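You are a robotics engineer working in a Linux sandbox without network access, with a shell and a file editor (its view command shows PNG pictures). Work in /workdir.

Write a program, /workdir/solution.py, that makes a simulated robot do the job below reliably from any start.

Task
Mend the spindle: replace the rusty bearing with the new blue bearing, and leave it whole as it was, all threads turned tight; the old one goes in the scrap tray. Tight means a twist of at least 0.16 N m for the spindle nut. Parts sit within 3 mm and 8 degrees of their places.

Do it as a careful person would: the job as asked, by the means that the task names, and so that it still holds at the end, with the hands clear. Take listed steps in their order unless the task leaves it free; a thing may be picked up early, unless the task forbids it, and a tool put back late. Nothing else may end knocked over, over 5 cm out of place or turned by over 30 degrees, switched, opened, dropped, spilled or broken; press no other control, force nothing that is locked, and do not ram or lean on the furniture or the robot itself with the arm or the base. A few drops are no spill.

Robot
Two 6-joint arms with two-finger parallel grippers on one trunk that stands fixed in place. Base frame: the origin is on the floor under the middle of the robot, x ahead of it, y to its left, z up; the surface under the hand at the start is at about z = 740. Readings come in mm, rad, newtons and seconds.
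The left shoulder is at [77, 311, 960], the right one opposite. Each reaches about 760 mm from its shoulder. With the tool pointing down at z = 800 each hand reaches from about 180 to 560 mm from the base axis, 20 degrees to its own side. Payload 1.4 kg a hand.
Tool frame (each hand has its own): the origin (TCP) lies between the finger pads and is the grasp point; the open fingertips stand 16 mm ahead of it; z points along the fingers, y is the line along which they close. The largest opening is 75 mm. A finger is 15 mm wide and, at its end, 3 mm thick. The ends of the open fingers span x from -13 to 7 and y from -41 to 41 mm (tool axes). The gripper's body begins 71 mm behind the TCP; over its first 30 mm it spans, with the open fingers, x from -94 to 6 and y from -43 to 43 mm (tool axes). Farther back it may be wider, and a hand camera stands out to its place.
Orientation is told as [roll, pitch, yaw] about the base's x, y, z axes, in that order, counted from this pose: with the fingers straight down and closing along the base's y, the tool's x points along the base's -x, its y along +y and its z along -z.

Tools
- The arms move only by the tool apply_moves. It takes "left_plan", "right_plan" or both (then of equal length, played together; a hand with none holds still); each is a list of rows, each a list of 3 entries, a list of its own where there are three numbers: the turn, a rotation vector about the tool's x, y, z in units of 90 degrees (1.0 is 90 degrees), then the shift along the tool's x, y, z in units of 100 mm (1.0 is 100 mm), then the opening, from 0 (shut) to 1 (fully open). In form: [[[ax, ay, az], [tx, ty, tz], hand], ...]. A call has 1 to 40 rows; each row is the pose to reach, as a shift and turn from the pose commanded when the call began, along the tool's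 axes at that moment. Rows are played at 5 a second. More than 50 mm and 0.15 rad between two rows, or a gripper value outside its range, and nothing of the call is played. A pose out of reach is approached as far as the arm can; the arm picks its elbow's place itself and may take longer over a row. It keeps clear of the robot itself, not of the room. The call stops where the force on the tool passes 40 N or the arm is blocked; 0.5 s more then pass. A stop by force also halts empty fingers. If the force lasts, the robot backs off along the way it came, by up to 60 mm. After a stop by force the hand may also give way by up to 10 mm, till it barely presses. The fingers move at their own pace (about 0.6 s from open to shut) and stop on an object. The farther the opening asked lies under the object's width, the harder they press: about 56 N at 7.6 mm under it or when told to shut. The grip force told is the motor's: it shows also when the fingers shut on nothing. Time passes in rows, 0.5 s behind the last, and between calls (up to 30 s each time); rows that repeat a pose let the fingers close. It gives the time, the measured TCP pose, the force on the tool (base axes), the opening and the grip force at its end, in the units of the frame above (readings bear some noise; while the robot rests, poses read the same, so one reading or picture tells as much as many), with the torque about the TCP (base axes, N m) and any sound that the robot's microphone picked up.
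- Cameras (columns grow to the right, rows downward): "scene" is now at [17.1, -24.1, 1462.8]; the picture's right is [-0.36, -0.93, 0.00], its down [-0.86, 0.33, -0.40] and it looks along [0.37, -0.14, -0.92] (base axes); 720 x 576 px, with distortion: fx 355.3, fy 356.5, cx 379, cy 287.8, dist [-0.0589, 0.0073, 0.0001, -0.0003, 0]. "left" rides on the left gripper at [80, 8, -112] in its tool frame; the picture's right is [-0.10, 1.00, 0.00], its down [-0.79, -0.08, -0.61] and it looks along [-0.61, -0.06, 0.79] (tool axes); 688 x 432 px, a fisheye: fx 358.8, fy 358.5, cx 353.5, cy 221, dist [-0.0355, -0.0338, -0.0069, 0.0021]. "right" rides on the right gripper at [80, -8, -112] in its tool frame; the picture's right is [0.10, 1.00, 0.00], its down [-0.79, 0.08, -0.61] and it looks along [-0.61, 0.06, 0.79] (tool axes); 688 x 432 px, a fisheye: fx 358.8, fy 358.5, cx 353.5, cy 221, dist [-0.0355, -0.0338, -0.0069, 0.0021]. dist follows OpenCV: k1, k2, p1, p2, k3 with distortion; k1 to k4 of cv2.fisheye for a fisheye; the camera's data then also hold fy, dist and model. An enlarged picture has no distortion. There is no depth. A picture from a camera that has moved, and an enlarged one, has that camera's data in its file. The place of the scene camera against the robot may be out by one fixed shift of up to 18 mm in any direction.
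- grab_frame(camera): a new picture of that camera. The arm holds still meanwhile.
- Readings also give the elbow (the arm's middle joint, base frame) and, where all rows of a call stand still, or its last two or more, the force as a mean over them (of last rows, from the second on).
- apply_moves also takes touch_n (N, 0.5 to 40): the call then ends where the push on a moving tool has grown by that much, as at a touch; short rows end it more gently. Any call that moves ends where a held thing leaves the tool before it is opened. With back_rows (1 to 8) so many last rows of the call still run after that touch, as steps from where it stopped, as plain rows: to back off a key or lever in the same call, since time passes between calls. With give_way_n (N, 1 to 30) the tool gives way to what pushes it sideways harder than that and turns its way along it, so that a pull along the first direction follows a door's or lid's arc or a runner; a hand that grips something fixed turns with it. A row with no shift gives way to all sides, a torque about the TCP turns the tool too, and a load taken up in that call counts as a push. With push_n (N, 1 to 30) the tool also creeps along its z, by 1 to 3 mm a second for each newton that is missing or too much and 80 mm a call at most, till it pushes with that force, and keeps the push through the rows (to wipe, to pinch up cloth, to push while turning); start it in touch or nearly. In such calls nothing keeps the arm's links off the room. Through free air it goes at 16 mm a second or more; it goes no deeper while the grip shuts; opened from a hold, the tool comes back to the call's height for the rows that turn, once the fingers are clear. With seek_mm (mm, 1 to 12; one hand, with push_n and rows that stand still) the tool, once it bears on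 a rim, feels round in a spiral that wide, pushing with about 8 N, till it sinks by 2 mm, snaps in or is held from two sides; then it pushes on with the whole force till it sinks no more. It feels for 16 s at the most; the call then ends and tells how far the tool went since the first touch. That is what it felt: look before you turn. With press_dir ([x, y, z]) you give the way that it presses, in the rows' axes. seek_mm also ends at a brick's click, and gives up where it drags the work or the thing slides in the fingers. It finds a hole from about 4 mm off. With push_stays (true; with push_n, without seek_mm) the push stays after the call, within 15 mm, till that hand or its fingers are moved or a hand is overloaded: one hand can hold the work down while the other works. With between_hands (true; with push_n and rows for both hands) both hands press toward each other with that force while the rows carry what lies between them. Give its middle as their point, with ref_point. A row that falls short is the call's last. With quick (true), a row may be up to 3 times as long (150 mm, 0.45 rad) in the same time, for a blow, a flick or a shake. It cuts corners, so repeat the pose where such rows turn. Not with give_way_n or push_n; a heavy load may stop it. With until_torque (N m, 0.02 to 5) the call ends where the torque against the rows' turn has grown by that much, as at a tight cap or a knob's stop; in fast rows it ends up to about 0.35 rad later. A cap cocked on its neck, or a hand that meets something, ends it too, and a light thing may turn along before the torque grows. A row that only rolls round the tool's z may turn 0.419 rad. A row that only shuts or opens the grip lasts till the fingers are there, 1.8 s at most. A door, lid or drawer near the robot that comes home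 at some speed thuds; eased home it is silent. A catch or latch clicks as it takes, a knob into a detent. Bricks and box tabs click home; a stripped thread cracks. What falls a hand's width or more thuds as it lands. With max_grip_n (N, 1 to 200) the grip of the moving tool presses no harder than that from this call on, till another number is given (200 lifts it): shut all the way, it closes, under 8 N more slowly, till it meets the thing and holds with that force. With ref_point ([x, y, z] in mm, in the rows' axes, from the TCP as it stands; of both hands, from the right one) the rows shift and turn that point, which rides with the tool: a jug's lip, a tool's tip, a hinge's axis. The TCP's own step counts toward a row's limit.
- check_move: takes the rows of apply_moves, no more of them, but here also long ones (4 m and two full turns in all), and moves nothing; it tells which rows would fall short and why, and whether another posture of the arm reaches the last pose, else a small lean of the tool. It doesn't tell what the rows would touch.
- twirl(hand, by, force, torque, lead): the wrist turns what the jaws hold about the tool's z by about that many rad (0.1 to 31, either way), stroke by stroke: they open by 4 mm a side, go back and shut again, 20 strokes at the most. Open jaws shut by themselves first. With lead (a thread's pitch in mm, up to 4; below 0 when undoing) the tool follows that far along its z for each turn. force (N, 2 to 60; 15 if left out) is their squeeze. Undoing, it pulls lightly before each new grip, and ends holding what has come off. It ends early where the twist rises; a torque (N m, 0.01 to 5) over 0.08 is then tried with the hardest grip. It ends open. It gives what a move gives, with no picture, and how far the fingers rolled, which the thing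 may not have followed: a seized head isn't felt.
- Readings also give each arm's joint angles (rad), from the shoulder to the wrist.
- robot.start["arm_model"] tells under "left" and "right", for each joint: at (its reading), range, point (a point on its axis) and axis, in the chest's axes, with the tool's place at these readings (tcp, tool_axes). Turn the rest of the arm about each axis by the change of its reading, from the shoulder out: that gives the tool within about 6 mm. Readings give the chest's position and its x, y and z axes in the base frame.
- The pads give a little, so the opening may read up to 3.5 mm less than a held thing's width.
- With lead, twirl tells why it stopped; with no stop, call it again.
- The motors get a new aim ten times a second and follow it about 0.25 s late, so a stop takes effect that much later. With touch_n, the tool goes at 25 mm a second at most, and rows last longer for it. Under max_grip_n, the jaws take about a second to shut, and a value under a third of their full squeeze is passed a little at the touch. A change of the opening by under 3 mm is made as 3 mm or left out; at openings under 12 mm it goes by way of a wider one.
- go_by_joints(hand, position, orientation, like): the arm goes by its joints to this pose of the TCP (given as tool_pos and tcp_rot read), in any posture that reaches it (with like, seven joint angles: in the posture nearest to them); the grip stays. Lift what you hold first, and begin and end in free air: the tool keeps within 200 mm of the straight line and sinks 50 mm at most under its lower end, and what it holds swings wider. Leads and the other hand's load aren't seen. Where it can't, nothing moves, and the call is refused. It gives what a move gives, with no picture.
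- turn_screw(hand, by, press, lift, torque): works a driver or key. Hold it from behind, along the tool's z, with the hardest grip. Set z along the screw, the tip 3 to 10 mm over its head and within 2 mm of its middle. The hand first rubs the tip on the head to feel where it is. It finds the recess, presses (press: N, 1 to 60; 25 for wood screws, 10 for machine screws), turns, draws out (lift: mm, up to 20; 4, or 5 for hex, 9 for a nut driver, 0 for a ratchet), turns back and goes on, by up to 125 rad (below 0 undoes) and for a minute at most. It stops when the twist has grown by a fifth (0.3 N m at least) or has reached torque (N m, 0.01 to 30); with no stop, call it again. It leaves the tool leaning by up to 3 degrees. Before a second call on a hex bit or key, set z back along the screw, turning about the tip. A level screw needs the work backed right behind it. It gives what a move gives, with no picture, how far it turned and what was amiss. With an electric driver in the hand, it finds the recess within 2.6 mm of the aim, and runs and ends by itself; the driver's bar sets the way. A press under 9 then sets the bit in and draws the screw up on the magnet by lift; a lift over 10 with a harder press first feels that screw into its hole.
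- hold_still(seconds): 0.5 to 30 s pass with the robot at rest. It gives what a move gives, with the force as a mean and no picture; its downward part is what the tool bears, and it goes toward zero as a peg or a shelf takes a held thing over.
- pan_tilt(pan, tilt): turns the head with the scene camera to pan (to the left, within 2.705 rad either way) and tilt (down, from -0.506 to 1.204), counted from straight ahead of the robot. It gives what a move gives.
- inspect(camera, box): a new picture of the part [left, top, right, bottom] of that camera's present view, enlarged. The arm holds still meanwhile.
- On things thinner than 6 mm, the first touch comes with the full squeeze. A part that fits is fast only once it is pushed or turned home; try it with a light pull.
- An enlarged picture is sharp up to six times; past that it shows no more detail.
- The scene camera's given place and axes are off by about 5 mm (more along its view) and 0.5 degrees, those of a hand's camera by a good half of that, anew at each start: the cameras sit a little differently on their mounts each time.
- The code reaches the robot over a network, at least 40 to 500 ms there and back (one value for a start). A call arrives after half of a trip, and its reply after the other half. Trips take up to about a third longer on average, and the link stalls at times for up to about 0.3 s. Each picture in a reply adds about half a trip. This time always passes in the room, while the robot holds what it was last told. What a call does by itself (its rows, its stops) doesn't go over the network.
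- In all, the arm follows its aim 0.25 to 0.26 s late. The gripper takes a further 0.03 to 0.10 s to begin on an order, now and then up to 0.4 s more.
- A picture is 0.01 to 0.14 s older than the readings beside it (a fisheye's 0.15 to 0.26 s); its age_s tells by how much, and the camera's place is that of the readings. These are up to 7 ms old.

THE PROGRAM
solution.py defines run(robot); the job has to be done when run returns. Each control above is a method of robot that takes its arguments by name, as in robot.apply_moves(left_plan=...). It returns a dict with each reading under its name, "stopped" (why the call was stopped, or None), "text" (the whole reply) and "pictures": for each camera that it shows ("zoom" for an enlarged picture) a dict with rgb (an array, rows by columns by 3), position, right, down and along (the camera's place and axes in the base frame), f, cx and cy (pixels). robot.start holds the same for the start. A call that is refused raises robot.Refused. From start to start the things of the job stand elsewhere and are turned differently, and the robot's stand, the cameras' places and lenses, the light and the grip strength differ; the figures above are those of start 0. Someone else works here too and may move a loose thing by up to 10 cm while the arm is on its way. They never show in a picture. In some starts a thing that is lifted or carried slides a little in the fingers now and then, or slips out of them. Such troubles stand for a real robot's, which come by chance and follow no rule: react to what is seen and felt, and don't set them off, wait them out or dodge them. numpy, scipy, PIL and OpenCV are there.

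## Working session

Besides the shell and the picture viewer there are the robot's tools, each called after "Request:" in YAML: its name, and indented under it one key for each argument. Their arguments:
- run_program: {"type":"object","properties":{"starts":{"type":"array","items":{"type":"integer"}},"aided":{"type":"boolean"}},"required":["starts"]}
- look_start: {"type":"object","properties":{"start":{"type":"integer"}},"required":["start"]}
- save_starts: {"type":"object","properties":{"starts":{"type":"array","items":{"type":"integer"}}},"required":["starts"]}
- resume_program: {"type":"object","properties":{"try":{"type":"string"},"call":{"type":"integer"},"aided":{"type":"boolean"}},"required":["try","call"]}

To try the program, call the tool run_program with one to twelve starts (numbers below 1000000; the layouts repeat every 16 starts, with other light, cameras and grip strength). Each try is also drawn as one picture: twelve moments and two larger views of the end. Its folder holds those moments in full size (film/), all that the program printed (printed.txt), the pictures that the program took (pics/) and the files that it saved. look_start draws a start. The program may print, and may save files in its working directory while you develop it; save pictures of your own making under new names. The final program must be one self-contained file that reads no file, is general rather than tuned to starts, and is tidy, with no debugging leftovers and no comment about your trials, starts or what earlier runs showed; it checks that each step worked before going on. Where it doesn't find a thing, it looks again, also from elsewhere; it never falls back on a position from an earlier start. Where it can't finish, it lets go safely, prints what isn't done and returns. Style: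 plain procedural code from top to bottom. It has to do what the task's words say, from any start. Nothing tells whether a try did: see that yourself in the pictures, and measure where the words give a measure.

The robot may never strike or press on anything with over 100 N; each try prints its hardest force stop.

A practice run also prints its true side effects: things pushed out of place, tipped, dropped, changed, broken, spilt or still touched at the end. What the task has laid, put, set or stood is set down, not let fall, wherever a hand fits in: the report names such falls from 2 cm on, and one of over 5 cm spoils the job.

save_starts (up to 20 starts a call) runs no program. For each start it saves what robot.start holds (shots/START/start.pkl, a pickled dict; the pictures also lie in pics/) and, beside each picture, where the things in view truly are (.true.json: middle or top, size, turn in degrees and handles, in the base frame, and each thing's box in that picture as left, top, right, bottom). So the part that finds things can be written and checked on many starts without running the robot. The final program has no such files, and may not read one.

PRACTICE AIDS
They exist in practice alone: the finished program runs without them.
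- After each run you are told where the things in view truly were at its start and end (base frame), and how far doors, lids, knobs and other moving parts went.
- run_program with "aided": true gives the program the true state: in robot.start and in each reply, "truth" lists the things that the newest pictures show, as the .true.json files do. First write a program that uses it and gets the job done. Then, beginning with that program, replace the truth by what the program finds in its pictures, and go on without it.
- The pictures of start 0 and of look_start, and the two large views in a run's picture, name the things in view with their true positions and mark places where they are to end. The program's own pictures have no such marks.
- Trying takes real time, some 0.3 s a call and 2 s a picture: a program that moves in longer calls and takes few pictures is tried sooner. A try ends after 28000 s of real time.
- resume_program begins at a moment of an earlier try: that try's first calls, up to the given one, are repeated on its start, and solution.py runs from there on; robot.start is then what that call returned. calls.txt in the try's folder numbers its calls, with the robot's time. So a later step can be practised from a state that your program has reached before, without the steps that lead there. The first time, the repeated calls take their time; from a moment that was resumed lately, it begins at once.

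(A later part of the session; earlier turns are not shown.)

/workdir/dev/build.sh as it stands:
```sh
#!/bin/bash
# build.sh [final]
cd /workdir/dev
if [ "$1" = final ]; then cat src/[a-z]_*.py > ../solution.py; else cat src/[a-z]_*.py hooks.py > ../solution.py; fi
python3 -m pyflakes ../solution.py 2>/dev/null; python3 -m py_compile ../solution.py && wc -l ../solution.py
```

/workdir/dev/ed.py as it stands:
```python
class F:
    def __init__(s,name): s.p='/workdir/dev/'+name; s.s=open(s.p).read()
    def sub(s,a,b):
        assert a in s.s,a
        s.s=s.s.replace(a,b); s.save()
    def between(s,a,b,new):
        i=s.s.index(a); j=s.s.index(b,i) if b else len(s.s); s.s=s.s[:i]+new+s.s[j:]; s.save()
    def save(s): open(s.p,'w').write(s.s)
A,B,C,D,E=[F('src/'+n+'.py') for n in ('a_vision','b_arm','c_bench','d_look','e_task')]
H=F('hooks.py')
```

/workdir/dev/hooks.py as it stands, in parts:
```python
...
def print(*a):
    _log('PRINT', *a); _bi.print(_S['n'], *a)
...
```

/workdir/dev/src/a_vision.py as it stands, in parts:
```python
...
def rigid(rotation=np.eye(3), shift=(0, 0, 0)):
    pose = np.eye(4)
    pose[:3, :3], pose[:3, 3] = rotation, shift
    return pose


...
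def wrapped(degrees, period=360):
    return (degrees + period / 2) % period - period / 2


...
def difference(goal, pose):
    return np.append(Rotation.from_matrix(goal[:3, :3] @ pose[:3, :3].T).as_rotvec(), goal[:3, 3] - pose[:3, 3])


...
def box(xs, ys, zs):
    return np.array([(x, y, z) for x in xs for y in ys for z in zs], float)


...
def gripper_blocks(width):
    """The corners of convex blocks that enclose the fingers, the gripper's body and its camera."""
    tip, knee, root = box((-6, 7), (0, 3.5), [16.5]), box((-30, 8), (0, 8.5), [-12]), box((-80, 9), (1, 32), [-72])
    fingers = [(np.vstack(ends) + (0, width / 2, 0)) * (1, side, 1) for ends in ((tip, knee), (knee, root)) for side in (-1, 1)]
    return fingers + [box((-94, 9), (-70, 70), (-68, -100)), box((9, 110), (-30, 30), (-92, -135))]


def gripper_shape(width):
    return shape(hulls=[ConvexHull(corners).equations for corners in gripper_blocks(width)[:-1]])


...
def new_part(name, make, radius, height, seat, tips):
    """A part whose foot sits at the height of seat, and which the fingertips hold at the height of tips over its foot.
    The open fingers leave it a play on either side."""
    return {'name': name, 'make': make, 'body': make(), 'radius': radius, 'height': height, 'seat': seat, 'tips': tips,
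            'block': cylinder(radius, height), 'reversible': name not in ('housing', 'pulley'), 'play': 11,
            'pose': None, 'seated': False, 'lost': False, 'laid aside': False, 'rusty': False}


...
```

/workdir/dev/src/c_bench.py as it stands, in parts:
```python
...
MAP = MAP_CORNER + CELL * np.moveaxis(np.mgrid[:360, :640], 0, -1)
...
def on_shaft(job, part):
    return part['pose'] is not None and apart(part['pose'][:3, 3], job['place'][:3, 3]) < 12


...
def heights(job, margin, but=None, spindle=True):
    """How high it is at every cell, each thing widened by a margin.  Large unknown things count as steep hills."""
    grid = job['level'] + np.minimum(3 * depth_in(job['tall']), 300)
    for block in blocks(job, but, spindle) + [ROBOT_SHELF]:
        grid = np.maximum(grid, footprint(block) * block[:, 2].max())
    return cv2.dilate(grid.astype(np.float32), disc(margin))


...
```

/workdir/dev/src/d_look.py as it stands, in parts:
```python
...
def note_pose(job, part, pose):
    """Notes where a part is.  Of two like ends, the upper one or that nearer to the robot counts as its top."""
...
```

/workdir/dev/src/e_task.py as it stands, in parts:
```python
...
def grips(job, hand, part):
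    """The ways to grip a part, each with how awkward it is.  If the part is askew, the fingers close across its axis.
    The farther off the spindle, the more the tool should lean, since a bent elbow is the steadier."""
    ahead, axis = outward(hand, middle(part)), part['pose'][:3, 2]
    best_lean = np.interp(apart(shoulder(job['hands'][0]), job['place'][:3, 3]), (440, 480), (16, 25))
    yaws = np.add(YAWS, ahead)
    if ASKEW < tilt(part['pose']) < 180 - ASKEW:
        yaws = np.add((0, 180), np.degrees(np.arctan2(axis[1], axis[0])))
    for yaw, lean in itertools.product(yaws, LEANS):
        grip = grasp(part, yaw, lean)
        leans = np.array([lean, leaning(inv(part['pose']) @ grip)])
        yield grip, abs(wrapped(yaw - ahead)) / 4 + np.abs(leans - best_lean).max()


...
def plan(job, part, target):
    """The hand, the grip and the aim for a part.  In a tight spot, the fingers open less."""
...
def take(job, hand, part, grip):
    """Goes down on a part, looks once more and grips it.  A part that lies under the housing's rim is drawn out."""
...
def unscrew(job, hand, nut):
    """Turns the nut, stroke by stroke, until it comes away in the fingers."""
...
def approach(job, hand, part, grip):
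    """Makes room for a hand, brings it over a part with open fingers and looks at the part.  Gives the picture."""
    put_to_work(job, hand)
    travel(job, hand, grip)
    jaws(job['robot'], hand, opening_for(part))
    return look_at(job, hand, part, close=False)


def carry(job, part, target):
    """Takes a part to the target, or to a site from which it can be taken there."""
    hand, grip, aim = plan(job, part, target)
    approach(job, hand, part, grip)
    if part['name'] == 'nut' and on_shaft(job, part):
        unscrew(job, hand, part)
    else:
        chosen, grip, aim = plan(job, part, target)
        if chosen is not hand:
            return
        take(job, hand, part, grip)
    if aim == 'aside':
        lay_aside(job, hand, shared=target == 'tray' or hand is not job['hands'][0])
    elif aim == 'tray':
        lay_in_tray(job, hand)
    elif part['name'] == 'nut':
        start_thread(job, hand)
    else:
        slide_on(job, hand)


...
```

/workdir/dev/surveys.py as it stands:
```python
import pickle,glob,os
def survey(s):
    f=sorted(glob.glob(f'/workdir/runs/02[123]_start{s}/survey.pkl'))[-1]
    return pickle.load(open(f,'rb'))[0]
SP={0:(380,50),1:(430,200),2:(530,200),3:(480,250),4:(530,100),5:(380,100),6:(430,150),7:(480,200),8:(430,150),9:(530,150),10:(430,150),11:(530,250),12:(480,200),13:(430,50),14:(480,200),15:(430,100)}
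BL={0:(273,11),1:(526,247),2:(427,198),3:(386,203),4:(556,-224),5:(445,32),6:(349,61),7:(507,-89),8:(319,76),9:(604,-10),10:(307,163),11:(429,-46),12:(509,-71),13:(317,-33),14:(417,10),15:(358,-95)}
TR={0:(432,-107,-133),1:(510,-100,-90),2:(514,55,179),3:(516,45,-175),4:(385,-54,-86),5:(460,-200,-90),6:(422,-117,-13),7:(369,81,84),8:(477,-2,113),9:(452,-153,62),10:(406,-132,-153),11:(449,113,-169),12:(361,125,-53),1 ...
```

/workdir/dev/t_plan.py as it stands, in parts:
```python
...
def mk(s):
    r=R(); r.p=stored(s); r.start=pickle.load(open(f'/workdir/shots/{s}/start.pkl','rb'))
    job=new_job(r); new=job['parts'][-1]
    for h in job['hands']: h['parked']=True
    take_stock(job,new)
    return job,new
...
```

```bash
cd /workdir/dev; cat > /tmp/e1.py <<'EOF'
from ed import *
A.between("    tip, knee, root = box", "def gripper_shape", '''    cuts = [box((-front, 8), (0, thickness), [z])
            for front, thickness, z in ((6, 3.5, 16.5), (30, 8.5, -12), (52, 17, -33), (95, 26, -50), (95, 30, -63))]
    fingers = [(np.vstack(ends) + (0, width / 2, 0)) * (1, side, 1) for ends in zip(cuts, cuts[1:]) for side in (-1, 1)]
    return fingers + [box((-95, 9), (-70, 70), (-63, -100)), box((9, 110), (-30, 30), (-92, -135))]


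''')
A.sub("'play': 11,", "'play': 11, 'failed grips': [],")
E.sub("""        yield grip, abs(wrapped(yaw - ahead)) / 4 + np.abs(leans - best_lean).max()""",
"""        failures = sum(norm(difference(grip, failed) * (60, 60, 60, 1, 1, 1)) < 30 for failed in part['failed grips'])
        yield grip, abs(wrapped(yaw - ahead)) / 4 + np.abs(leans - best_lean).max() + 25 * failures""")
E.between("def carry(", "    if aim == 'aside':", '''def carry(job, part, target):
    """Takes a part to the target, or to a site from which it can be taken there."""
    hand, grip, aim = plan(job, part, target)
    try:
        approach(job, hand, part, grip)
        if part['name'] == 'nut' and on_shaft(job, part):
            unscrew(job, hand, part)
        else:
            chosen, grip, aim = plan(job, part, target)
            if chosen is not hand:
                return
            take(job, hand, part, grip)
    except Mishap:
        part['failed grips'].append(grip)
        raise
''')
EOF
PYTHONPATH=. python3 /tmp/e1.py; ./build.sh; (python3 t_plan.py 0 1 2 3 4 5 6 7 > /tmp/p1 & python3 t_plan.py 8 9 10 11 12 13 14 15 > /tmp/p2; wait); cat /tmp/p1 /tmp/p2 | sed 's/\.//g; s/views.*//' | paste - - | cut -c1-270; cat t_lie.py
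```

```text
1700 ../solution.py
== 0 new [-5 -0] strokes (90, 11) 	   nut:l0/15>[362 172] pul:l0/15>[436 168] hou:l0/15>[486 100] upp:l0/15>[378 244] spa:l0/15>[456 248] low:l0/20>t new:l-20/15>s spa:l0/15>s upp:l0/15>s hou:l0/15>s pul:l0/15>s nut:l0/15>s 8
== 1 new [2 3] strokes (90, 11) 	   nut:l0/15>[394 322] pul:l0/15>[468 322] hou:l0/15>[358 388] upp:l0/15>[334 130] spa:l0/15>[550 174] low:l0/15>[400  84] low:r0/15>t new:l0/15>s spa:l40/15>s upp:l0/15>s hou:l0/15>s pul:l0/15>s nut:l0/15>s 15
== 2 new [  8 -11] strokes (75, 14) 	   nut:l0/25>[438 276] pul:l0/25>[506 308] hou:l0/25>[588 304] upp:l0/25>[438 356] spa:l0/25>[512 390] low:l0/25>t new:l0/25>s spa:l0/25>s upp:l0/25>s hou:l0/25>s pul:l0/25>s nut:l0/25>s 10
== 3 new [17  1] strokes (90, 11) 	   nut:l0/15>[402 334] pul:l0/15>[468 370] hou:l0/15>[552 368] upp:l0/15>[402 422] spa:l0/15>[406 124] low:l0/20>t new:l20/15>s spa:l0/15>s upp:l0/15>s hou:l0/15>s pul:l0/15>s nut:l0/20>s 13
== 4 new [-2  4] strokes (60, 26) 	   nut:l0/25>[492 220] pul:l0/25>[430 176] hou:l0/25>[566 220] upp:l0/25>[430 264] spa:l0/25>[508 292] low:l0/25>t new:r0/25>[496 -16] new:l0/25>s spa:l0/25>s upp:l0/25>s hou:l0/25>s pul:l0/25>s nut:l0/25>s 17
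== 5 new [-7 -4] strokes (90, 11) 	   nut:l0/15>[368 218] pul:l0/15>[442 210] hou:l0/15>[384 290] upp:l0/15>[344 -22] spa:l0/15>[374 374] low:l0/15>[276  22] low:r0/15>t new:l20/15>s spa:l0/15>s upp:l0/15>s hou:l0/15>s pul:l0/20>s nut:l0/15>s 14
== 6 new [ 2 -3] strokes (90, 11) 	   nut:l0/15>[400 264] pul:l0/15>[474 264] hou:l0/15>[378 336] upp:l0/15>[538 210] spa:l0/15>[554 130] low:l0/25>t new:l-0/15>s spa:l-20/15>s upp:l0/15>s hou:l0/15>s pul:l0/15>s nut:l0/15>s 10
== 7 new [-5  3] strokes (90, 11) 	   nut:l0/15>[378 286] pul:l0/15>[444 322] hou:l0/15>[378 374] upp:l0/15>[526 334] spa:l0/15>[482  82] low:l0/15>t new:l-0/30>s spa:l0/15>s upp:l20/15>s hou:l0/15>s pul:l0/15>s nut:l0/20>s 8
== 8 new [11  2] strokes (90, 11) 	   nut:l0/15>[410 270] pul:l0/15>[484 270] hou:l0/15>[368 332] upp:l0/15>[548 212] spa:l0/15>[452 348] low:l0/15>t new:l-0/15>s spa:l0/15>s upp:l0/15>s hou:l0/15>s pul:l0/15>s nut:l0/15>s 12
== 9 new [-4 -2] strokes (75, 23) 	   nut:l0/25>[428 228] pul:l0/25>[494 266] hou:l0/25>[576 266] upp:l0/25>[426 314] spa:l0/25>[428  72] low:l0/35>t new:l0/40>s spa:l0/25>s upp:l0/25>s hou:l0/25>s pul:l0/25>s nut:l0/25>s 9
== 10 new [ 3 12] strokes (90, 11) 	   nut:l0/15>[404 280] pul:l0/15>[478 280] hou:l0/15>[372 350] upp:l0/15>[540 222] spa:l0/15>[336  88] low:l0/20>t new:l-0/10>s spa:l0/15>s upp:l0/15>s hou:l0/15>s pul:l0/15>s nut:l0/15>s 12
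== 11 new [  5 -10] strokes (75, 11) 	   nut:l0/25>[438 312] pul:l0/25>[498 358] hou:l0/25>[414 240] upp:l0/25>[580 358] spa:l0/25>[418 384] low:l0/25>t new:l-0/25>s spa:l0/25>s upp:l0/25>s hou:l0/25>s pul:l0/25>s nut:l0/25>s 11
== 12 new [10  9] strokes (90, 11) 	   nut:l0/15>[388 282] pul:l0/15>[450 326] hou:l0/15>[532 328] upp:l0/15>[384 378] spa:l0/15>[458 408] low:l0/15>t new:l0/30>s spa:l0/15>s upp:l0/15>s hou:l0/15>s pul:l0/15>s nut:l0/20>s 10
== 13 new [ 4 -3] strokes (90, 11) 	   nut:l0/20>[406 166] pul:l0/20>[336 122] hou:l0/20>[480 166] upp:l0/20>[358 224] spa:l0/20>[542 104] low:l0/30>t new:l-0/20>s spa:l0/20>s upp:l0/15>s hou:l0/20>s pul:l0/20>s nut:l20/20>s 11
== 14 new [-6 -5] strokes (90, 11) 	   nut:l0/15>[380 278] pul:l0/15>[446 314] hou:l0/15>[528 312] upp:l0/15>[380 366] spa:l0/15>[376 122] low:l0/15>[462  72] low:r0/20>t new:l-0/15>s spa:l0/15>s upp:l0/15>s hou:l0/15>s pul:l0/15>s nut:l0/20>s 19
== 15 new [5 3] strokes (90, 11) 	   nut:l0/15>[400 220] pul:l0/15>[474 222] hou:l0/15>[384 292] upp:l0/15>[314 128] spa:l0/15>[324  50] low:l0/15>[370 -12] low:r0/15>t new:l-0/15>s spa:l0/15>s upp:l0/15>s hou:l0/15>s pul:l0/15>s nut:l0/15>s 20
import sys
from t_plan import *
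rng=np.random.default_rng(int(sys.argv[1]))
for s in map(int,sys.argv[1:]):
    job,new=mk(s); c=job['place'][:3,3]
    for name,over in [('nut',0),('nut',0),('spacer',90),('spacer',90),('housing',90),('housing',90),('housing',90),('pulley',90),('pulley',180),('pulley',180),('housing',180)]:
        p=[q for q in job['parts'] if q['name']==name][0]; old=p['pose']; p['seated']=False
        free=depth_in(job['bench']&(heights(job,0,p)<job['level']+1))
        while True:
            spot=c+np.append(rng.uniform(-200,200,2),0)
            if look_up(free,spot)>p['radius']+(2 if over!=90 else 8): break
        out=[]; t=time.time(); yaw=rng.uniform(0,360); o=over
        try:
            for k in range(4):
                R=Rotation.from_euler('xyz',[0,o,yaw],degrees=True).as_matrix(); T=rigid(R,spot)@rigid(shift=-UP*p['height']/2); note_pose(job,p,raised(T,job['level']-underside(p,T)))
                h,g,aim=plan(job,p,'aside'); h['part']=p; h['held']=inv(g)@p['pose']
                q=plan_site(job,h,False); P=q@h['held']; h['part']=None
                out.append(f"{h['side'][0]}{wrapped(heading(g)-outward(h,g[:3,3])):.0f}/{leaning(g):.0f}p{p['play']}>{wrapped(heading(q)-outward(h,q[:3,3])):.0f}/{leaning(q):.0f}={tilt(P):.0f}")
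                lo,hi=(44,107) if name=='pulley' else (44,135)
                o=0 if tilt(P)<lo else 90 if tilt(P)<hi else 180; yaw=np.degrees(np.arctan2(P[1,2],P[0,2])); spot=P[:3,3]*(1,1,0)+UP*c[2]
                if o==0: break
        except Unfinished as e: out.append(str(e)); 
        for h in job['hands']: h['part']=None
        print(s,name,over,' '.join(out),'OK' if o==0 and 'no ' not in out[-1] else 'FAIL',round(time.time()-t)); p['pose']=old; p['seated']=True
```

```bash
cd /workdir/dev; cat > t_near.py <<'EOF'
# upright parts at random spots near the spindle: which can't be reached?
import sys
from t_plan import *
rng=np.random.default_rng(int(sys.argv[1]))
for s in map(int,sys.argv[1:]):
    job,new=mk(s); c=job['place'][:3,3]; P=job['parts']
    for idx in (5,4,3,2,1,0):
        p=P[idx]; bad=[]; n=0; plays=[]
        p['seated']=False; p['lost']=False
        hs=heights(job,0,p)
        for k in range(7):
            while True:
                a,r=rng.uniform(0,6.3),rng.uniform(35,110); spot=c+(r*np.cos(a),r*np.sin(a),0)
                cells=hs[norm(MAP-spot[:2],axis=2)<p['radius']]
                if np.ptp(cells)<1 and cells.max()<c[2]+13: break
            spot[2]=cells.max(); note_pose(job,p,rigid(shift=spot))
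            try: plan(job,p,'aside'); plays.append(p['play'])
            except Unfinished: bad.append((spot-c).round().tolist())
        print(s,p['name'],plays,bad); p['lost']=True
EOF
(python3 t_near.py 4 0 7 > /tmp/p1 & python3 t_near.py 9 11 13 > /tmp/p2; wait); cat /tmp/p1 /tmp/p2
```

```text
4 nut [11, 11] [[69.0, -25.0, 0.0], [16.0, -45.0, 11.0], [58.0, -40.0, 0.0], [63.0, -5.0, 0.0], [103.0, -19.0, 0.0]]
4 pulley [11, 11, 11, 11, 11, 11] [[73.0, -28.0, 0.0]]
4 housing [11, 11, 11, 11, 11, 11, 11] []
4 upper bearing [11, 11, 11, 7, 11, 11] [[73.0, -30.0, 0.0]]
4 spacer [11, 11, 11, 11, 11, 11, 11] []
4 lower bearing [11, 11, 11, 11, 11] [[78.0, -38.0, 0.0], [83.0, -14.0, 0.0]]
0 nut [11, 11, 4, 11, 11, 7] [[62.0, -38.0, -0.0]]
0 pulley [11, 11, 11, 11, 11, 11, 11] []
0 housing [11, 11, 11, 11, 11, 11, 11] []
0 upper bearing [11, 11, 11, 11, 11, 11] [[70.0, -5.0, -0.0]]
0 spacer [7, 11, 11, 4, 11, 11] [[-62.0, 26.0, -0.0]]
0 lower bearing [11, 11, 11, 11, 11, 11, 11] []
7 nut [11, 11, 11, 11, 11] [[58.0, -70.0, 0.0], [-74.0, -78.0, 4.0]]
7 pulley [11, 11, 11, 11, 11, 11, 11] []
7 housing [11, 11, 11, 11, 11, 11, 11] []
7 upper bearing [11, 11, 11, 11, 7, 7, 11] []
7 spacer [11, 11, 11] [[61.0, -13.0, 0.0], [59.0, 43.0, 0.0], [65.0, 5.0, 0.0], [-25.0, -83.0, 0.0]]
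7 lower bearing [11, 11, 11, 11, 11, 11] [[-72.0, -15.0, 0.0]]
9 nut [11, 11, 7, 11] [[67.0, 11.0, 0.0], [97.0, 3.0, 0.0], [93.0, -8.0, 0.0]]
9 pulley [11, 11, 4, 11, 11] [[109.0, -7.0, 0.0], [84.0, -37.0, 0.0]]
9 housing [11, 11, 11, 11, 11, 11, 11] []
9 upper bearing [11, 11, 11, 11, 11, 11, 11] []
9 spacer [11, 7, 11, 11, 11, 11, 11] []
9 lower bearing [11, 11, 11, 11, 11, 11] [[93.0, -41.0, 0.0]]
11 nut [11, 11, 11, 11] [[12.0, -87.0, -0.0], [98.0, -10.0, -0.0], [85.0, 44.0, -0.0]]
11 pulley [7, 11, 11, 11, 11] [[84.0, -15.0, -0.0], [102.0, -1.0, -0.0]]
11 housing [11, 11, 11, 11, 11, 11, 11] []
11 upper bearing [11, 11, 11, 11, 11, 11] [[82.0, 0.0, -0.0]]
11 spacer [11, 11, 11, 11, 11] [[16.0, -40.0, 11.0], [76.0, 1.0, -0.0]]
11 lower bearing [11, 11, 11, 11, 11, 11, 11] []
13 nut [11, 11, 11, 11, 11, 11] [[63.0, 26.0, -0.0]]
13 pulley [11, 11, 11, 11, 11, 11, 11] []
13 housing [11, 11, 11, 11, 11, 11, 11] []
13 upper bearing [11, 11, 11, 11, 11, 7, 11] []
13 spacer [11, 11, 11, 11, 11, 11, 11] []
13 lower bearing [11, 11, 11, 11, 4, 11, 11] []
```

```bash
cd /workdir/dev; wc -l src/*.py hooks.py; cat build.sh
```

```text
  436 src/a_vision.py
  191 src/b_arm.py
  160 src/c_bench.py
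  276 src/d_look.py
  540 src/e_task.py
   97 hooks.py
 1700 total
#!/bin/bash
# build.sh [final]
cd /workdir/dev
if [ "$1" = final ]; then cat src/[a-z]_*.py > ../solution.py; else cat src/[a-z]_*.py hooks.py > ../solution.py; fi
python3 -m pyflakes ../solution.py 2>/dev/null; python3 -m py_compile ../solution.py && wc -l ../solution.py
```

```bash
cd /workdir/dev; cat src/a_*.py
```

```text
"""Mends the spindle: takes it apart, lays the rusty bearing in the scrap tray and builds it up with the new one.

The head camera maps the bench.  The hand cameras fit models of the parts to the edges in their pictures; the fixed
spindle serves as the landmark by which the arms' soft joints are corrected.
Lengths are in mm.  Poses are 4 x 4 matrices; a thing's pose has its origin in the middle of its foot, with z up.
"""
import itertools

import cv2
import numpy as np
from numpy.linalg import inv, norm
from scipy.spatial import ConvexHull
from scipy.spatial.transform import Rotation


class Mishap(Exception):
    """A step went wrong in a way that another try may mend."""


class Unfinished(Exception):
    """The job can't go on."""


# ---------------------------------------------------------------- poses

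UP = np.array([0.0, 0.0, 1.0])
DOWN = np.diag([-1.0, 1.0, -1.0])


def rigid(rotation=np.eye(3), shift=(0, 0, 0)):
    pose = np.eye(4)
    pose[:3, :3], pose[:3, 3] = rotation, shift
    return pose


def apply(pose, points):
    return np.asarray(points, float) @ pose[:3, :3].T + pose[:3, 3]


def turn(vector):
    return Rotation.from_rotvec(vector).as_matrix()


def about(pivot, vector, shift=(0, 0, 0)):
    """The motion that turns about a pivot and then shifts."""
    rotation = turn(vector)
    return rigid(rotation, pivot - rotation @ pivot + shift)


def spun(pose, pivot, degrees, rise=0.0):
    return about(pivot, UP * np.radians(degrees), UP * rise) @ pose


def raised(pose, height):
    return rigid(shift=UP * height) @ pose


def facing(point, yaw, lean, tool_point=(0, 0, 0)):
    """The tool pose, fingers down and leaning forward, that brings a point of the tool to a point in the room."""
    rotation = Rotation.from_euler('xyz', [0, -lean, yaw], degrees=True).as_matrix() @ DOWN
    return rigid(rotation, point - rotation @ tool_point)


def heading(pose):
    return np.degrees(np.arctan2(-pose[0, 1], pose[1, 1]))


def leaning(tool):
    return np.degrees(np.arctan2(-tool[2, 0], -tool[2, 2]))


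def tilt(pose):
    return np.degrees(np.arccos(np.clip(pose[2, 2], -1, 1)))


def wrapped(degrees, period=360):
    return (degrees + period / 2) % period - period / 2


def apart(a, b):
    return norm(a[:2] - b[:2])


def difference(goal, pose):
    return np.append(Rotation.from_matrix(goal[:3, :3] @ pose[:3, :3].T).as_rotvec(), goal[:3, 3] - pose[:3, 3])


def line(start, goal, pace):
    gap = difference(goal, start)
    count = int(np.ceil(max(1, norm(gap[3:]) / pace, norm(gap[:3]) / 0.135)))
    return [about(start[:3, 3], gap[:3] * k / count, gap[3:] * k / count) @ start for k in range(1, count + 1)]


def arc(start, pivot, degrees, rise=0.0):
    count = int(np.ceil(max(1, abs(degrees) / 6.5)))
    return [spun(start, pivot, degrees * k / count, rise * k / count) for k in range(1, count + 1)]


# ---------------------------------------------------------------- models of the things

def shape(faces=(), rings=(), lines=(), hulls=()):
    """Turned faces (x, y, r0, z0, r1, z1), ring edges (x, y, r, z), straight edges, and the planes of convex blocks."""
    return {'faces': list(faces), 'rings': list(rings), 'lines': list(lines), 'hulls': list(hulls)}


def joined(*shapes):
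    return {key: [item for one in shapes for item in one[key]] for key in shapes[0]}


def lathe(profile, rings, z=0.0, x=0.0, y=0.0):
    faces = [(x, y, a[0], a[1] + z, b[0], b[1] + z) for a, b in zip(profile, profile[1:])]
    return shape(faces, [(x, y, r, height + z) for r, height in rings])


def loop(points):
    return [(points[k - 1], points[k]) for k in range(len(points))]


def two_flats(radius, half_width, z):
    angle = np.linspace(-1, 1, 5) * np.arcsin(half_width / radius)
    angle = np.append(angle, angle + np.pi)
    return np.column_stack([radius * np.cos(angle), radius * np.sin(angle), z + 0 * angle])


def box(xs, ys, zs):
    return np.array([(x, y, z) for x in xs for y in ys for z in zs], float)


def cylinder(radius, height):
    return np.array([(r * np.cos(a), r * np.sin(a), z)
                     for r in (radius, radius / 2) for a in np.arange(16) * np.pi / 8 for z in (0, height)])


def slab(x, y, low, top, rounding):
    """A flat box, without the edges at its rounded corners."""
    lines = []
    for a, b in loop(np.array([(-x, -y), (x, -y), (x, y), (-x, y)])):
        inset = rounding * (b - a) / norm(b - a)
        lines += [((*(a + inset), z), (*(b - inset), z)) for z in (low, top)]
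    inside = box((0.05 - x, x - 0.05), (0.05 - y, y - 0.05), (low + 0.05, top - 0.05))
    return shape(lines=lines, hulls=[ConvexHull(inside).equations])


def stand_shape():
    """The plate with its bolts and the bare shaft."""
    plate = slab(41.45, 59.8, 0.4, 11.2, 2.5)
    bolts = [lathe([(5.05, 12), (5.05, 15.6), (0, 15.6)], [(5.05, 12), (4.85, 15.6)], 0, x, y)
             for x in (-30, 30) for y in (-48, 48)]
    steps = [(22.95, 12), (22.95, 23.5), (18.93, 23.5), (18.93, 32.4), (13, 32.4), (13, 41.7), (9.9, 41.7),
             (9.9, 88.35), (8.9, 89.4), (0, 89.4)]
    column = lathe(steps, [steps[k] for k in (0, 1, 2, 3, 5, 7, 8)])
    low, top = two_flats(8.35, 6.3, 89.4), two_flats(8.35, 6.3, 110.9)
    key = shape(lines=loop(top) + [(low[k], top[k]) for k in (0, 4, 5, 9)],
                hulls=[ConvexHull(np.vstack([low, top]) * (0.99, 0.99, 0.9995)).equations])
    thread = lathe([(5.9, 110.9), (5.9, 122.5), (4.95, SHAFT_TOP), (0, SHAFT_TOP)], [(4.95, SHAFT_TOP)])
    return joined(plate, *bolts, column, key, thread)


def bearing_shape(z=0.0):
    return lathe([(11, 12), (11, 0), (21, 0), (21, 11.2), (20.6, 12), (11, 12)],
                 [(21, 0.8), (21, 11.2), (17.7, 12), (12.85, 12), (11, 12), (11, 0), (17.7, 0), (12.85, 0)], z)


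def spacer_shape(z=0.0):
    return lathe([(11, 24), (11, 0), (14, 0), (14, 23.6), (13.6, 24), (11, 24)],
                 [(14, 0.4), (14, 23.6), (11, 24), (11, 0)], z)


def housing_shape(z=0.0):
    return lathe([(21.3, 50), (21.3, 0.35), (26.95, 0.35), (26.95, 54.1), (26.2, 55.1), (17.6, 55.1), (17.6, 50), (21.3, 50)],
                 [(26.85, 0.35), (26.95, 54.1), (26.2, 55.1), (17.6, 55.1), (21.3, 0.35)], z)


def pulley_shape(z=0.0):
    wheel = lathe([(0, 0), (13, 0), (13, 6.9), (25, 6.9), (25, 8.9), (19, 12), (19, 18), (25, 21), (25, 23), (0, 23)],
                  [(13, 0), (25, 6.9), (25, 8.9), (25, 21), (25, 23)], z)
    return joined(wheel, shape(lines=loop(two_flats(8.9, 6.8, z)) + loop(two_flats(8.9, 6.8, z + 23))))


def nut_shape(z=0.0):
    return lathe([(6.3, 13), (6.3, 0.2), (15.9, 0.2), (15.9, 12.8), (15, 13), (6.3, 13)],
                 [(15.9, 0.2), (15.9, 12.8), (6.3, 13), (6.3, 0.2)], z)


def finger_edges(width):
    ends = [((-10.2, -0.2, 8), (-43.4, 1.8, -29)), ((5, 0.3, 16), (-2, 0.3, 16)), ((6, 0.3, 16), (6, 2, 16)),
            ((7, 3.2, 12), (7, 7.6, -12.4)), ((7, 7.6, -12.4), (7.3, 21.9, -47))]
    return shape(lines=[(np.array(edge) + (0, width / 2, 0)) * (1, side, 1) for edge in ends for side in (-1, 1)])


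def gripper_blocks(width):
    """The corners of convex blocks that enclose the fingers, the gripper's body and its camera."""
    cuts = [box((-front, 8), (0, thickness), [z])
            for front, thickness, z in ((6, 3.5, 16.5), (30, 8.5, -12), (52, 17, -33), (95, 26, -50), (95, 30, -63))]
    fingers = [(np.vstack(ends) + (0, width / 2, 0)) * (1, side, 1) for ends in zip(cuts, cuts[1:]) for side in (-1, 1)]
    return fingers + [box((-95, 9), (-70, 70), (-63, -100)), box((9, 110), (-30, 30), (-92, -135))]


def gripper_shape(width):
    return shape(hulls=[ConvexHull(corners).equations for corners in gripper_blocks(width)[:-1]])


def gripper_points(width):
    """Points spread through the gripper's blocks, for checks of clearance."""
    points = []
    for corners in gripper_blocks(width):
        cube = corners[np.lexsort(corners.T)].reshape(2, 2, 2, 3)
        for axis in range(3):
            ends = np.take(cube, 0, axis), np.take(cube, 1, axis)
            cube = np.linspace(*ends, int(norm(ends[1] - ends[0], axis=-1).max() / 11) + 2, axis=axis)
        points.append(cube.reshape(-1, 3))
    return np.vstack(points)


SHAFT_TOP = 124.3
PITCH = 1.75
STAND = stand_shape()
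STAND_BLOCKS = [box((-42, 42), (-60, 60), (0, 11.2)), cylinder(23, 33), cylinder(10, 111), cylinder(6, SHAFT_TOP)]
TRAY = slab(75, 55, 0.5, 25.5, 9)
TRAY_FLOOR = 4.0
TRAY_BLOCKS = ([box((-75, 75), (-55, 55), (0, TRAY_FLOOR))]
               + [box((71 * side, 75 * side), (-55, 55), (0, 26)) for side in (-1, 1)]
               + [box((-75, 75), (51 * side, 55 * side), (0, 26)) for side in (-1, 1)])


def new_part(name, make, radius, height, seat, tips):
    """A part whose foot sits at the height of seat, and which the fingertips hold at the height of tips over its foot.
    The open fingers leave it a play on either side."""
    return {'name': name, 'make': make, 'body': make(), 'radius': radius, 'height': height, 'seat': seat, 'tips': tips,
            'block': cylinder(radius, height), 'reversible': name not in ('housing', 'pulley'), 'play': 11, 'failed grips': [],
            'pose': None, 'seated': False, 'lost': False, 'laid aside': False, 'rusty': False}


def spindle_parts():
    """The parts from the bottom up."""
    return [new_part('lower bearing', bearing_shape, 21, 12, 42, 2), new_part('spacer', spacer_shape, 14, 24, 54, 5),
            new_part('upper bearing', bearing_shape, 21, 12, 78, 2), new_part('housing', housing_shape, 27, 55, 40, 27),
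            new_part('pulley', pulley_shape, 25, 23, 90, 6.3), new_part('nut', nut_shape, 16, 14, 114, 2)]


def middle(part):
    return apply(part['pose'], UP * part['height'] / 2)


def underside(part, pose):
    return apply(pose, part['block'])[:, 2].min()


# ---------------------------------------------------------------- fitting models to pictures

def camera_pose(picture):
    u, _, v = np.linalg.svd(np.array([picture['right'], picture['down'], picture['along']]).T)
    return rigid(u @ v, picture['position'])


def pixels(picture, points):
    """Where points given in the camera's axes show in its picture."""
    x, y, z = points[..., 0], points[..., 1], points[..., 2]
    k = picture.get('dist')
    if picture.get('model') == 'fisheye':
        radius = np.hypot(x, y) + 1e-9
        angle = np.minimum(np.arctan2(radius, z), 1.35)
        scale = angle * np.polyval([k[3], k[2], k[1], k[0], 1], angle ** 2) / radius
    else:
        scale = 1 / np.maximum(z, 1.0)
        if k is not None:
            scale = scale * np.polyval([k[1], k[0], 1], (x * x + y * y) * scale ** 2)
    return np.stack([picture['f'] * x * scale + picture['cx'],
                     picture.get('fy', picture['f']) * y * scale + picture['cy']], -1)


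def colours(picture, camera, points):
    """The picture's colours at a grid of points in the room; NaN where they lie outside it."""
    uv = pixels(picture, apply(inv(camera), points)).astype(np.float32)
    image = cv2.GaussianBlur(picture['rgb'].astype(np.float32), (0, 0), 0.7) + 4
    return cv2.remap(image, uv[..., 0], uv[..., 1], cv2.INTER_LINEAR, borderValue=[np.nan] * 3)


def hidden(points, eye, body):
    """Which points the body hides from the eye, all in the body's axes."""
    ray = eye - points
    near = 0.6 / norm(ray, axis=1)[:, None]
    hit = np.zeros(len(points), bool)
    with np.errstate(divide='ignore', invalid='ignore'):
        if body['faces']:
            x, y, r0, z0, r1, z1 = np.array(body['faces'], float).T
            px, py, pz = points[:, :1] - x, points[:, 1:2] - y, points[:, 2:] - z0
            dx, dy, dz = ray[:, :1], ray[:, 1:2], ray[:, 2:]
            flat = z0 == z1
            t = -pz / dz
            r = np.hypot(px + t * dx, py + t * dy)
            hit |= (flat & (t > near) & (t < 1) & ((r - r0) * (r - r1) < 0)).any(1)
            slope = np.where(flat, 0, (r1 - r0) / (z1 - z0))
            r, dr = r0 + slope * pz, slope * dz
            a, b, c = dx * dx + dy * dy - dr * dr, px * dx + py * dy - r * dr, px * px + py * py - r * r
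            root = np.sqrt(b * b - a * c - 1e-3 * np.abs(a))
            for t in ((-b - root) / a, (-b + root) / a):
                along = (pz + t * dz) / (z1 - z0)
                hit |= (~flat & (t > near) & (t < 1) & (along > 0) & (along < 1)).any(1)
        for planes in body['hulls']:
            rate = ray @ planes[:, :3].T
            t = -(points @ planes[:, :3].T + planes[:, 3]) / rate
            enter = np.maximum(np.where(rate < 0, t, -np.inf).max(1), near[:, 0])
            hit |= enter < np.minimum(np.where(rate >= 0, t, np.inf).min(1), 1)
    return hit


def in_sight(points, screens):
    """Which points no screen (a body and its pose) hides, all in the camera's axes."""
    seen = np.ones(len(points), bool)
    for body, pose in screens:
        back = inv(pose)
        seen &= ~hidden(apply(back, points), back[:3, 3], body)
    return seen


def edge_points(body, eye, spacing):
    """Points on the body's edges and outlines, with the edges' directions."""
    points, tangents = [], []
    for x, y, r, z in body['rings']:
        angle = np.linspace(0, 2 * np.pi, max(12, int(2 * np.pi * r / spacing)), endpoint=False)
        cos, sin = np.cos(angle), np.sin(angle)
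        points.append(np.stack([x + r * cos, y + r * sin, z + 0 * cos], 1))
        tangents.append(np.stack([-sin, cos, 0 * cos], 1))
    lines = list(body['lines'])
    for x, y, r0, z0, r1, z1 in body['faces']:
        away = np.hypot(eye[0] - x, eye[1] - y)
        if r0 == r1 and z1 - z0 > 3 and away > r0:
            for side in (-1, 1):
                angle = np.arctan2(eye[1] - y, eye[0] - x) + side * np.arccos(r0 / away)
                u, v = x + r0 * np.cos(angle), y + r0 * np.sin(angle)
                lines.append(((u, v, z0), (u, v, z1)))
    for a, b in np.array(lines, float):
        count = max(2, int(norm(b - a) / spacing))
        points.append(a + (np.arange(count)[:, None] + 0.5) / count * (b - a))
        tangents.append(np.tile((b - a) / norm(b - a), (count, 1)))
    return np.vstack(points), np.vstack(tangents)


def visible_edges(picture, body, pose, screens, step):
    """The body's edge points that show, some pixels apart, in the camera's axes, with their pixels and normals."""
    spacing = step * max(norm(pose[:3, 3]), 80) / picture['f']
    points, tangents = edge_points(body, inv(pose)[:3, 3], spacing)
    points, tangents = apply(pose, points), tangents @ pose[:3, :3].T
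    uv = pixels(picture, points)
    height, width = picture['rgb'].shape[:2]
    keep = (uv > 3).all(1) & (uv < (width - 4, height - 4)).all(1) & (points[:, 2] > 10)
    keep[keep] = in_sight(points[keep], [(body, pose), *screens])
    points, tangents, uv = points[keep], tangents[keep], uv[keep]
    along = pixels(picture, points + 0.1 * tangents) - uv
    along /= norm(along, axis=1)[:, None] + 1e-12
    return points, uv, along[:, ::-1] * (1, -1)


def gradients(picture, blur):
    """The colour gradient's tensor (xx, xy, yy) at every pixel."""
    store = picture.setdefault('gradients', {})
    if blur not in store:
        image = cv2.GaussianBlur(picture['rgb'].astype(np.float32), (0, 0), blur)
        level = cv2.GaussianBlur(image.mean(2), (0, 0), 8)[..., None] + 0.3 * image.mean()
        gx, gy = (cv2.Sobel(image, cv2.CV_32F, *order, scale=blur / 8) / level for order in ((1, 0), (0, 1)))
        store[blur] = np.dstack([(gx * gx).mean(2), (gx * gy).mean(2), (gy * gy).mean(2)])
    return store[blur]


def edge_strength(picture, blur, uv, normals):
    """How sharply the picture changes across, and not along, each edge at the pixels uv (points by trials)."""
    uv = uv.astype(np.float32)
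    xx, xy, yy = np.moveaxis(cv2.remap(gradients(picture, blur), uv[..., 0], uv[..., 1], cv2.INTER_LINEAR), -1, 0)
    nx, ny = normals[:, :1], normals[:, 1:]
    across = xx * nx * nx + 2 * xy * nx * ny + yy * ny * ny
    return np.sqrt(np.maximum(across - 3 * (xx + yy - across), 0))


def search(picture, body, pose, screens, reach):
    """The best shifts of the body's outline within so many pixels, as poses."""
    points, uv, normals = visible_edges(picture, body, pose, screens, 14)
    if len(points) < 12:
        return []
    steps = np.arange(-reach, reach + 1, max(2, reach / 40))
    grid = np.stack(np.meshgrid(steps, steps), -1).reshape(-1, 2)
    strength = edge_strength(picture, 2.5, uv[:, None] + grid, normals)
    score = (strength / (strength + 0.03)).mean(0).reshape(len(steps), -1).astype(np.float32)
    peaks = np.flatnonzero(score >= cv2.dilate(score, np.ones((5, 5))))
    scale = points[:, 2].mean() / picture['f']
    return [rigid(shift=(*shift * scale, 0)) @ pose for shift in grid[peaks[np.argsort(-score.ravel()[peaks])[:3]]]]


def refine(picture, body, pose, prior, pivot, axes, spread, screens):
    """Draws the body's edges onto the picture's.  The pose may leave the prior by a turn about the pivot and a shift,
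    both along the given axes, with the given spread.  Gives the pose and the share of edge points that were found."""
    for window in (14, 9, 6, 4, 3, 2, 2):
        points, uv, normals = visible_edges(picture, body, pose, screens, 7)
        if len(points) < 12:
            return pose, 0.0
        offsets = np.arange(-2 * window, 2 * window + 0.1, max(0.5, window / 8))
        trials = uv[:, None] + offsets[:, None] * normals[:, None]
        strength = edge_strength(picture, 2.5 if window > 6 else 1.2, trials, normals)
        before, here, after = strength[:, :-2], strength[:, 1:-1], strength[:, 2:]
        peak = (here > before) & (here >= after)
        between = np.where(peak, 0.5 * (after - before) / np.maximum(2 * here - before - after, 1e-9), 0)
        found = offsets[1:-1] + (offsets[1] - offsets[0]) * between
        worth = peak * here ** 2 / (here ** 2 + 0.025 ** 2)
        motion = pose @ inv(prior)
        centre = apply(motion, pivot)
        state = np.append(Rotation.from_matrix(motion[:3, :3]).as_rotvec() @ axes, (centre - pivot) @ axes)
        moves = [np.cross(axis, points - centre) for axis in axes.T] + list(axes.T)
        slope = np.stack([((pixels(picture, points + 1e-4 * move) - uv) * normals).sum(1) * 1e4 for move in moves], 1)
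        change, rows = np.zeros(6), np.arange(len(points))
        for _ in range(6):
            miss = found - (slope @ change)[:, None]
            match = worth / (1 + (miss / (0.6 * window)) ** 2) ** 2
            best = match.argmax(1)
            weight = match[rows, best] / (1.5 * window) ** 2
            change = np.linalg.solve(slope.T @ (weight[:, None] * slope) + np.diag(spread ** -2.0),
                                     slope.T @ (weight * found[rows, best]) - state / spread ** 2)
        pose = about(centre, axes @ change[:3], axes @ change[3:]) @ pose
    return pose, (worth * np.exp(-(miss / 2.0) ** 2)).max(1).sum() / max(len(points), 60)


def fit(picture, camera, body, guess, spread, screens=(), reach=0, pivot=None):
    """The body's pose near a guess, and how well it shows (0 to 1).  The camera, the guess, the screens, the pivot and
    the spread of turn and shift are all given in one frame."""
    eye = inv(camera)
    prior, screens = eye @ guess, [(screen, eye @ pose) for screen, pose in screens]
    pivot = apply(eye, guess[:3, 3] if pivot is None else pivot)
    starts = [prior] + (search(picture, body, prior, screens, reach) if reach else [])
    pose, share = best_fit(refine(picture, body, start, prior, pivot, eye[:3, :3], np.array(spread), screens)
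                           for start in starts)
    return camera @ pose, share


def best_fit(fits):
    return max(fits, key=lambda result: result[1], default=(None, 0.0))
```

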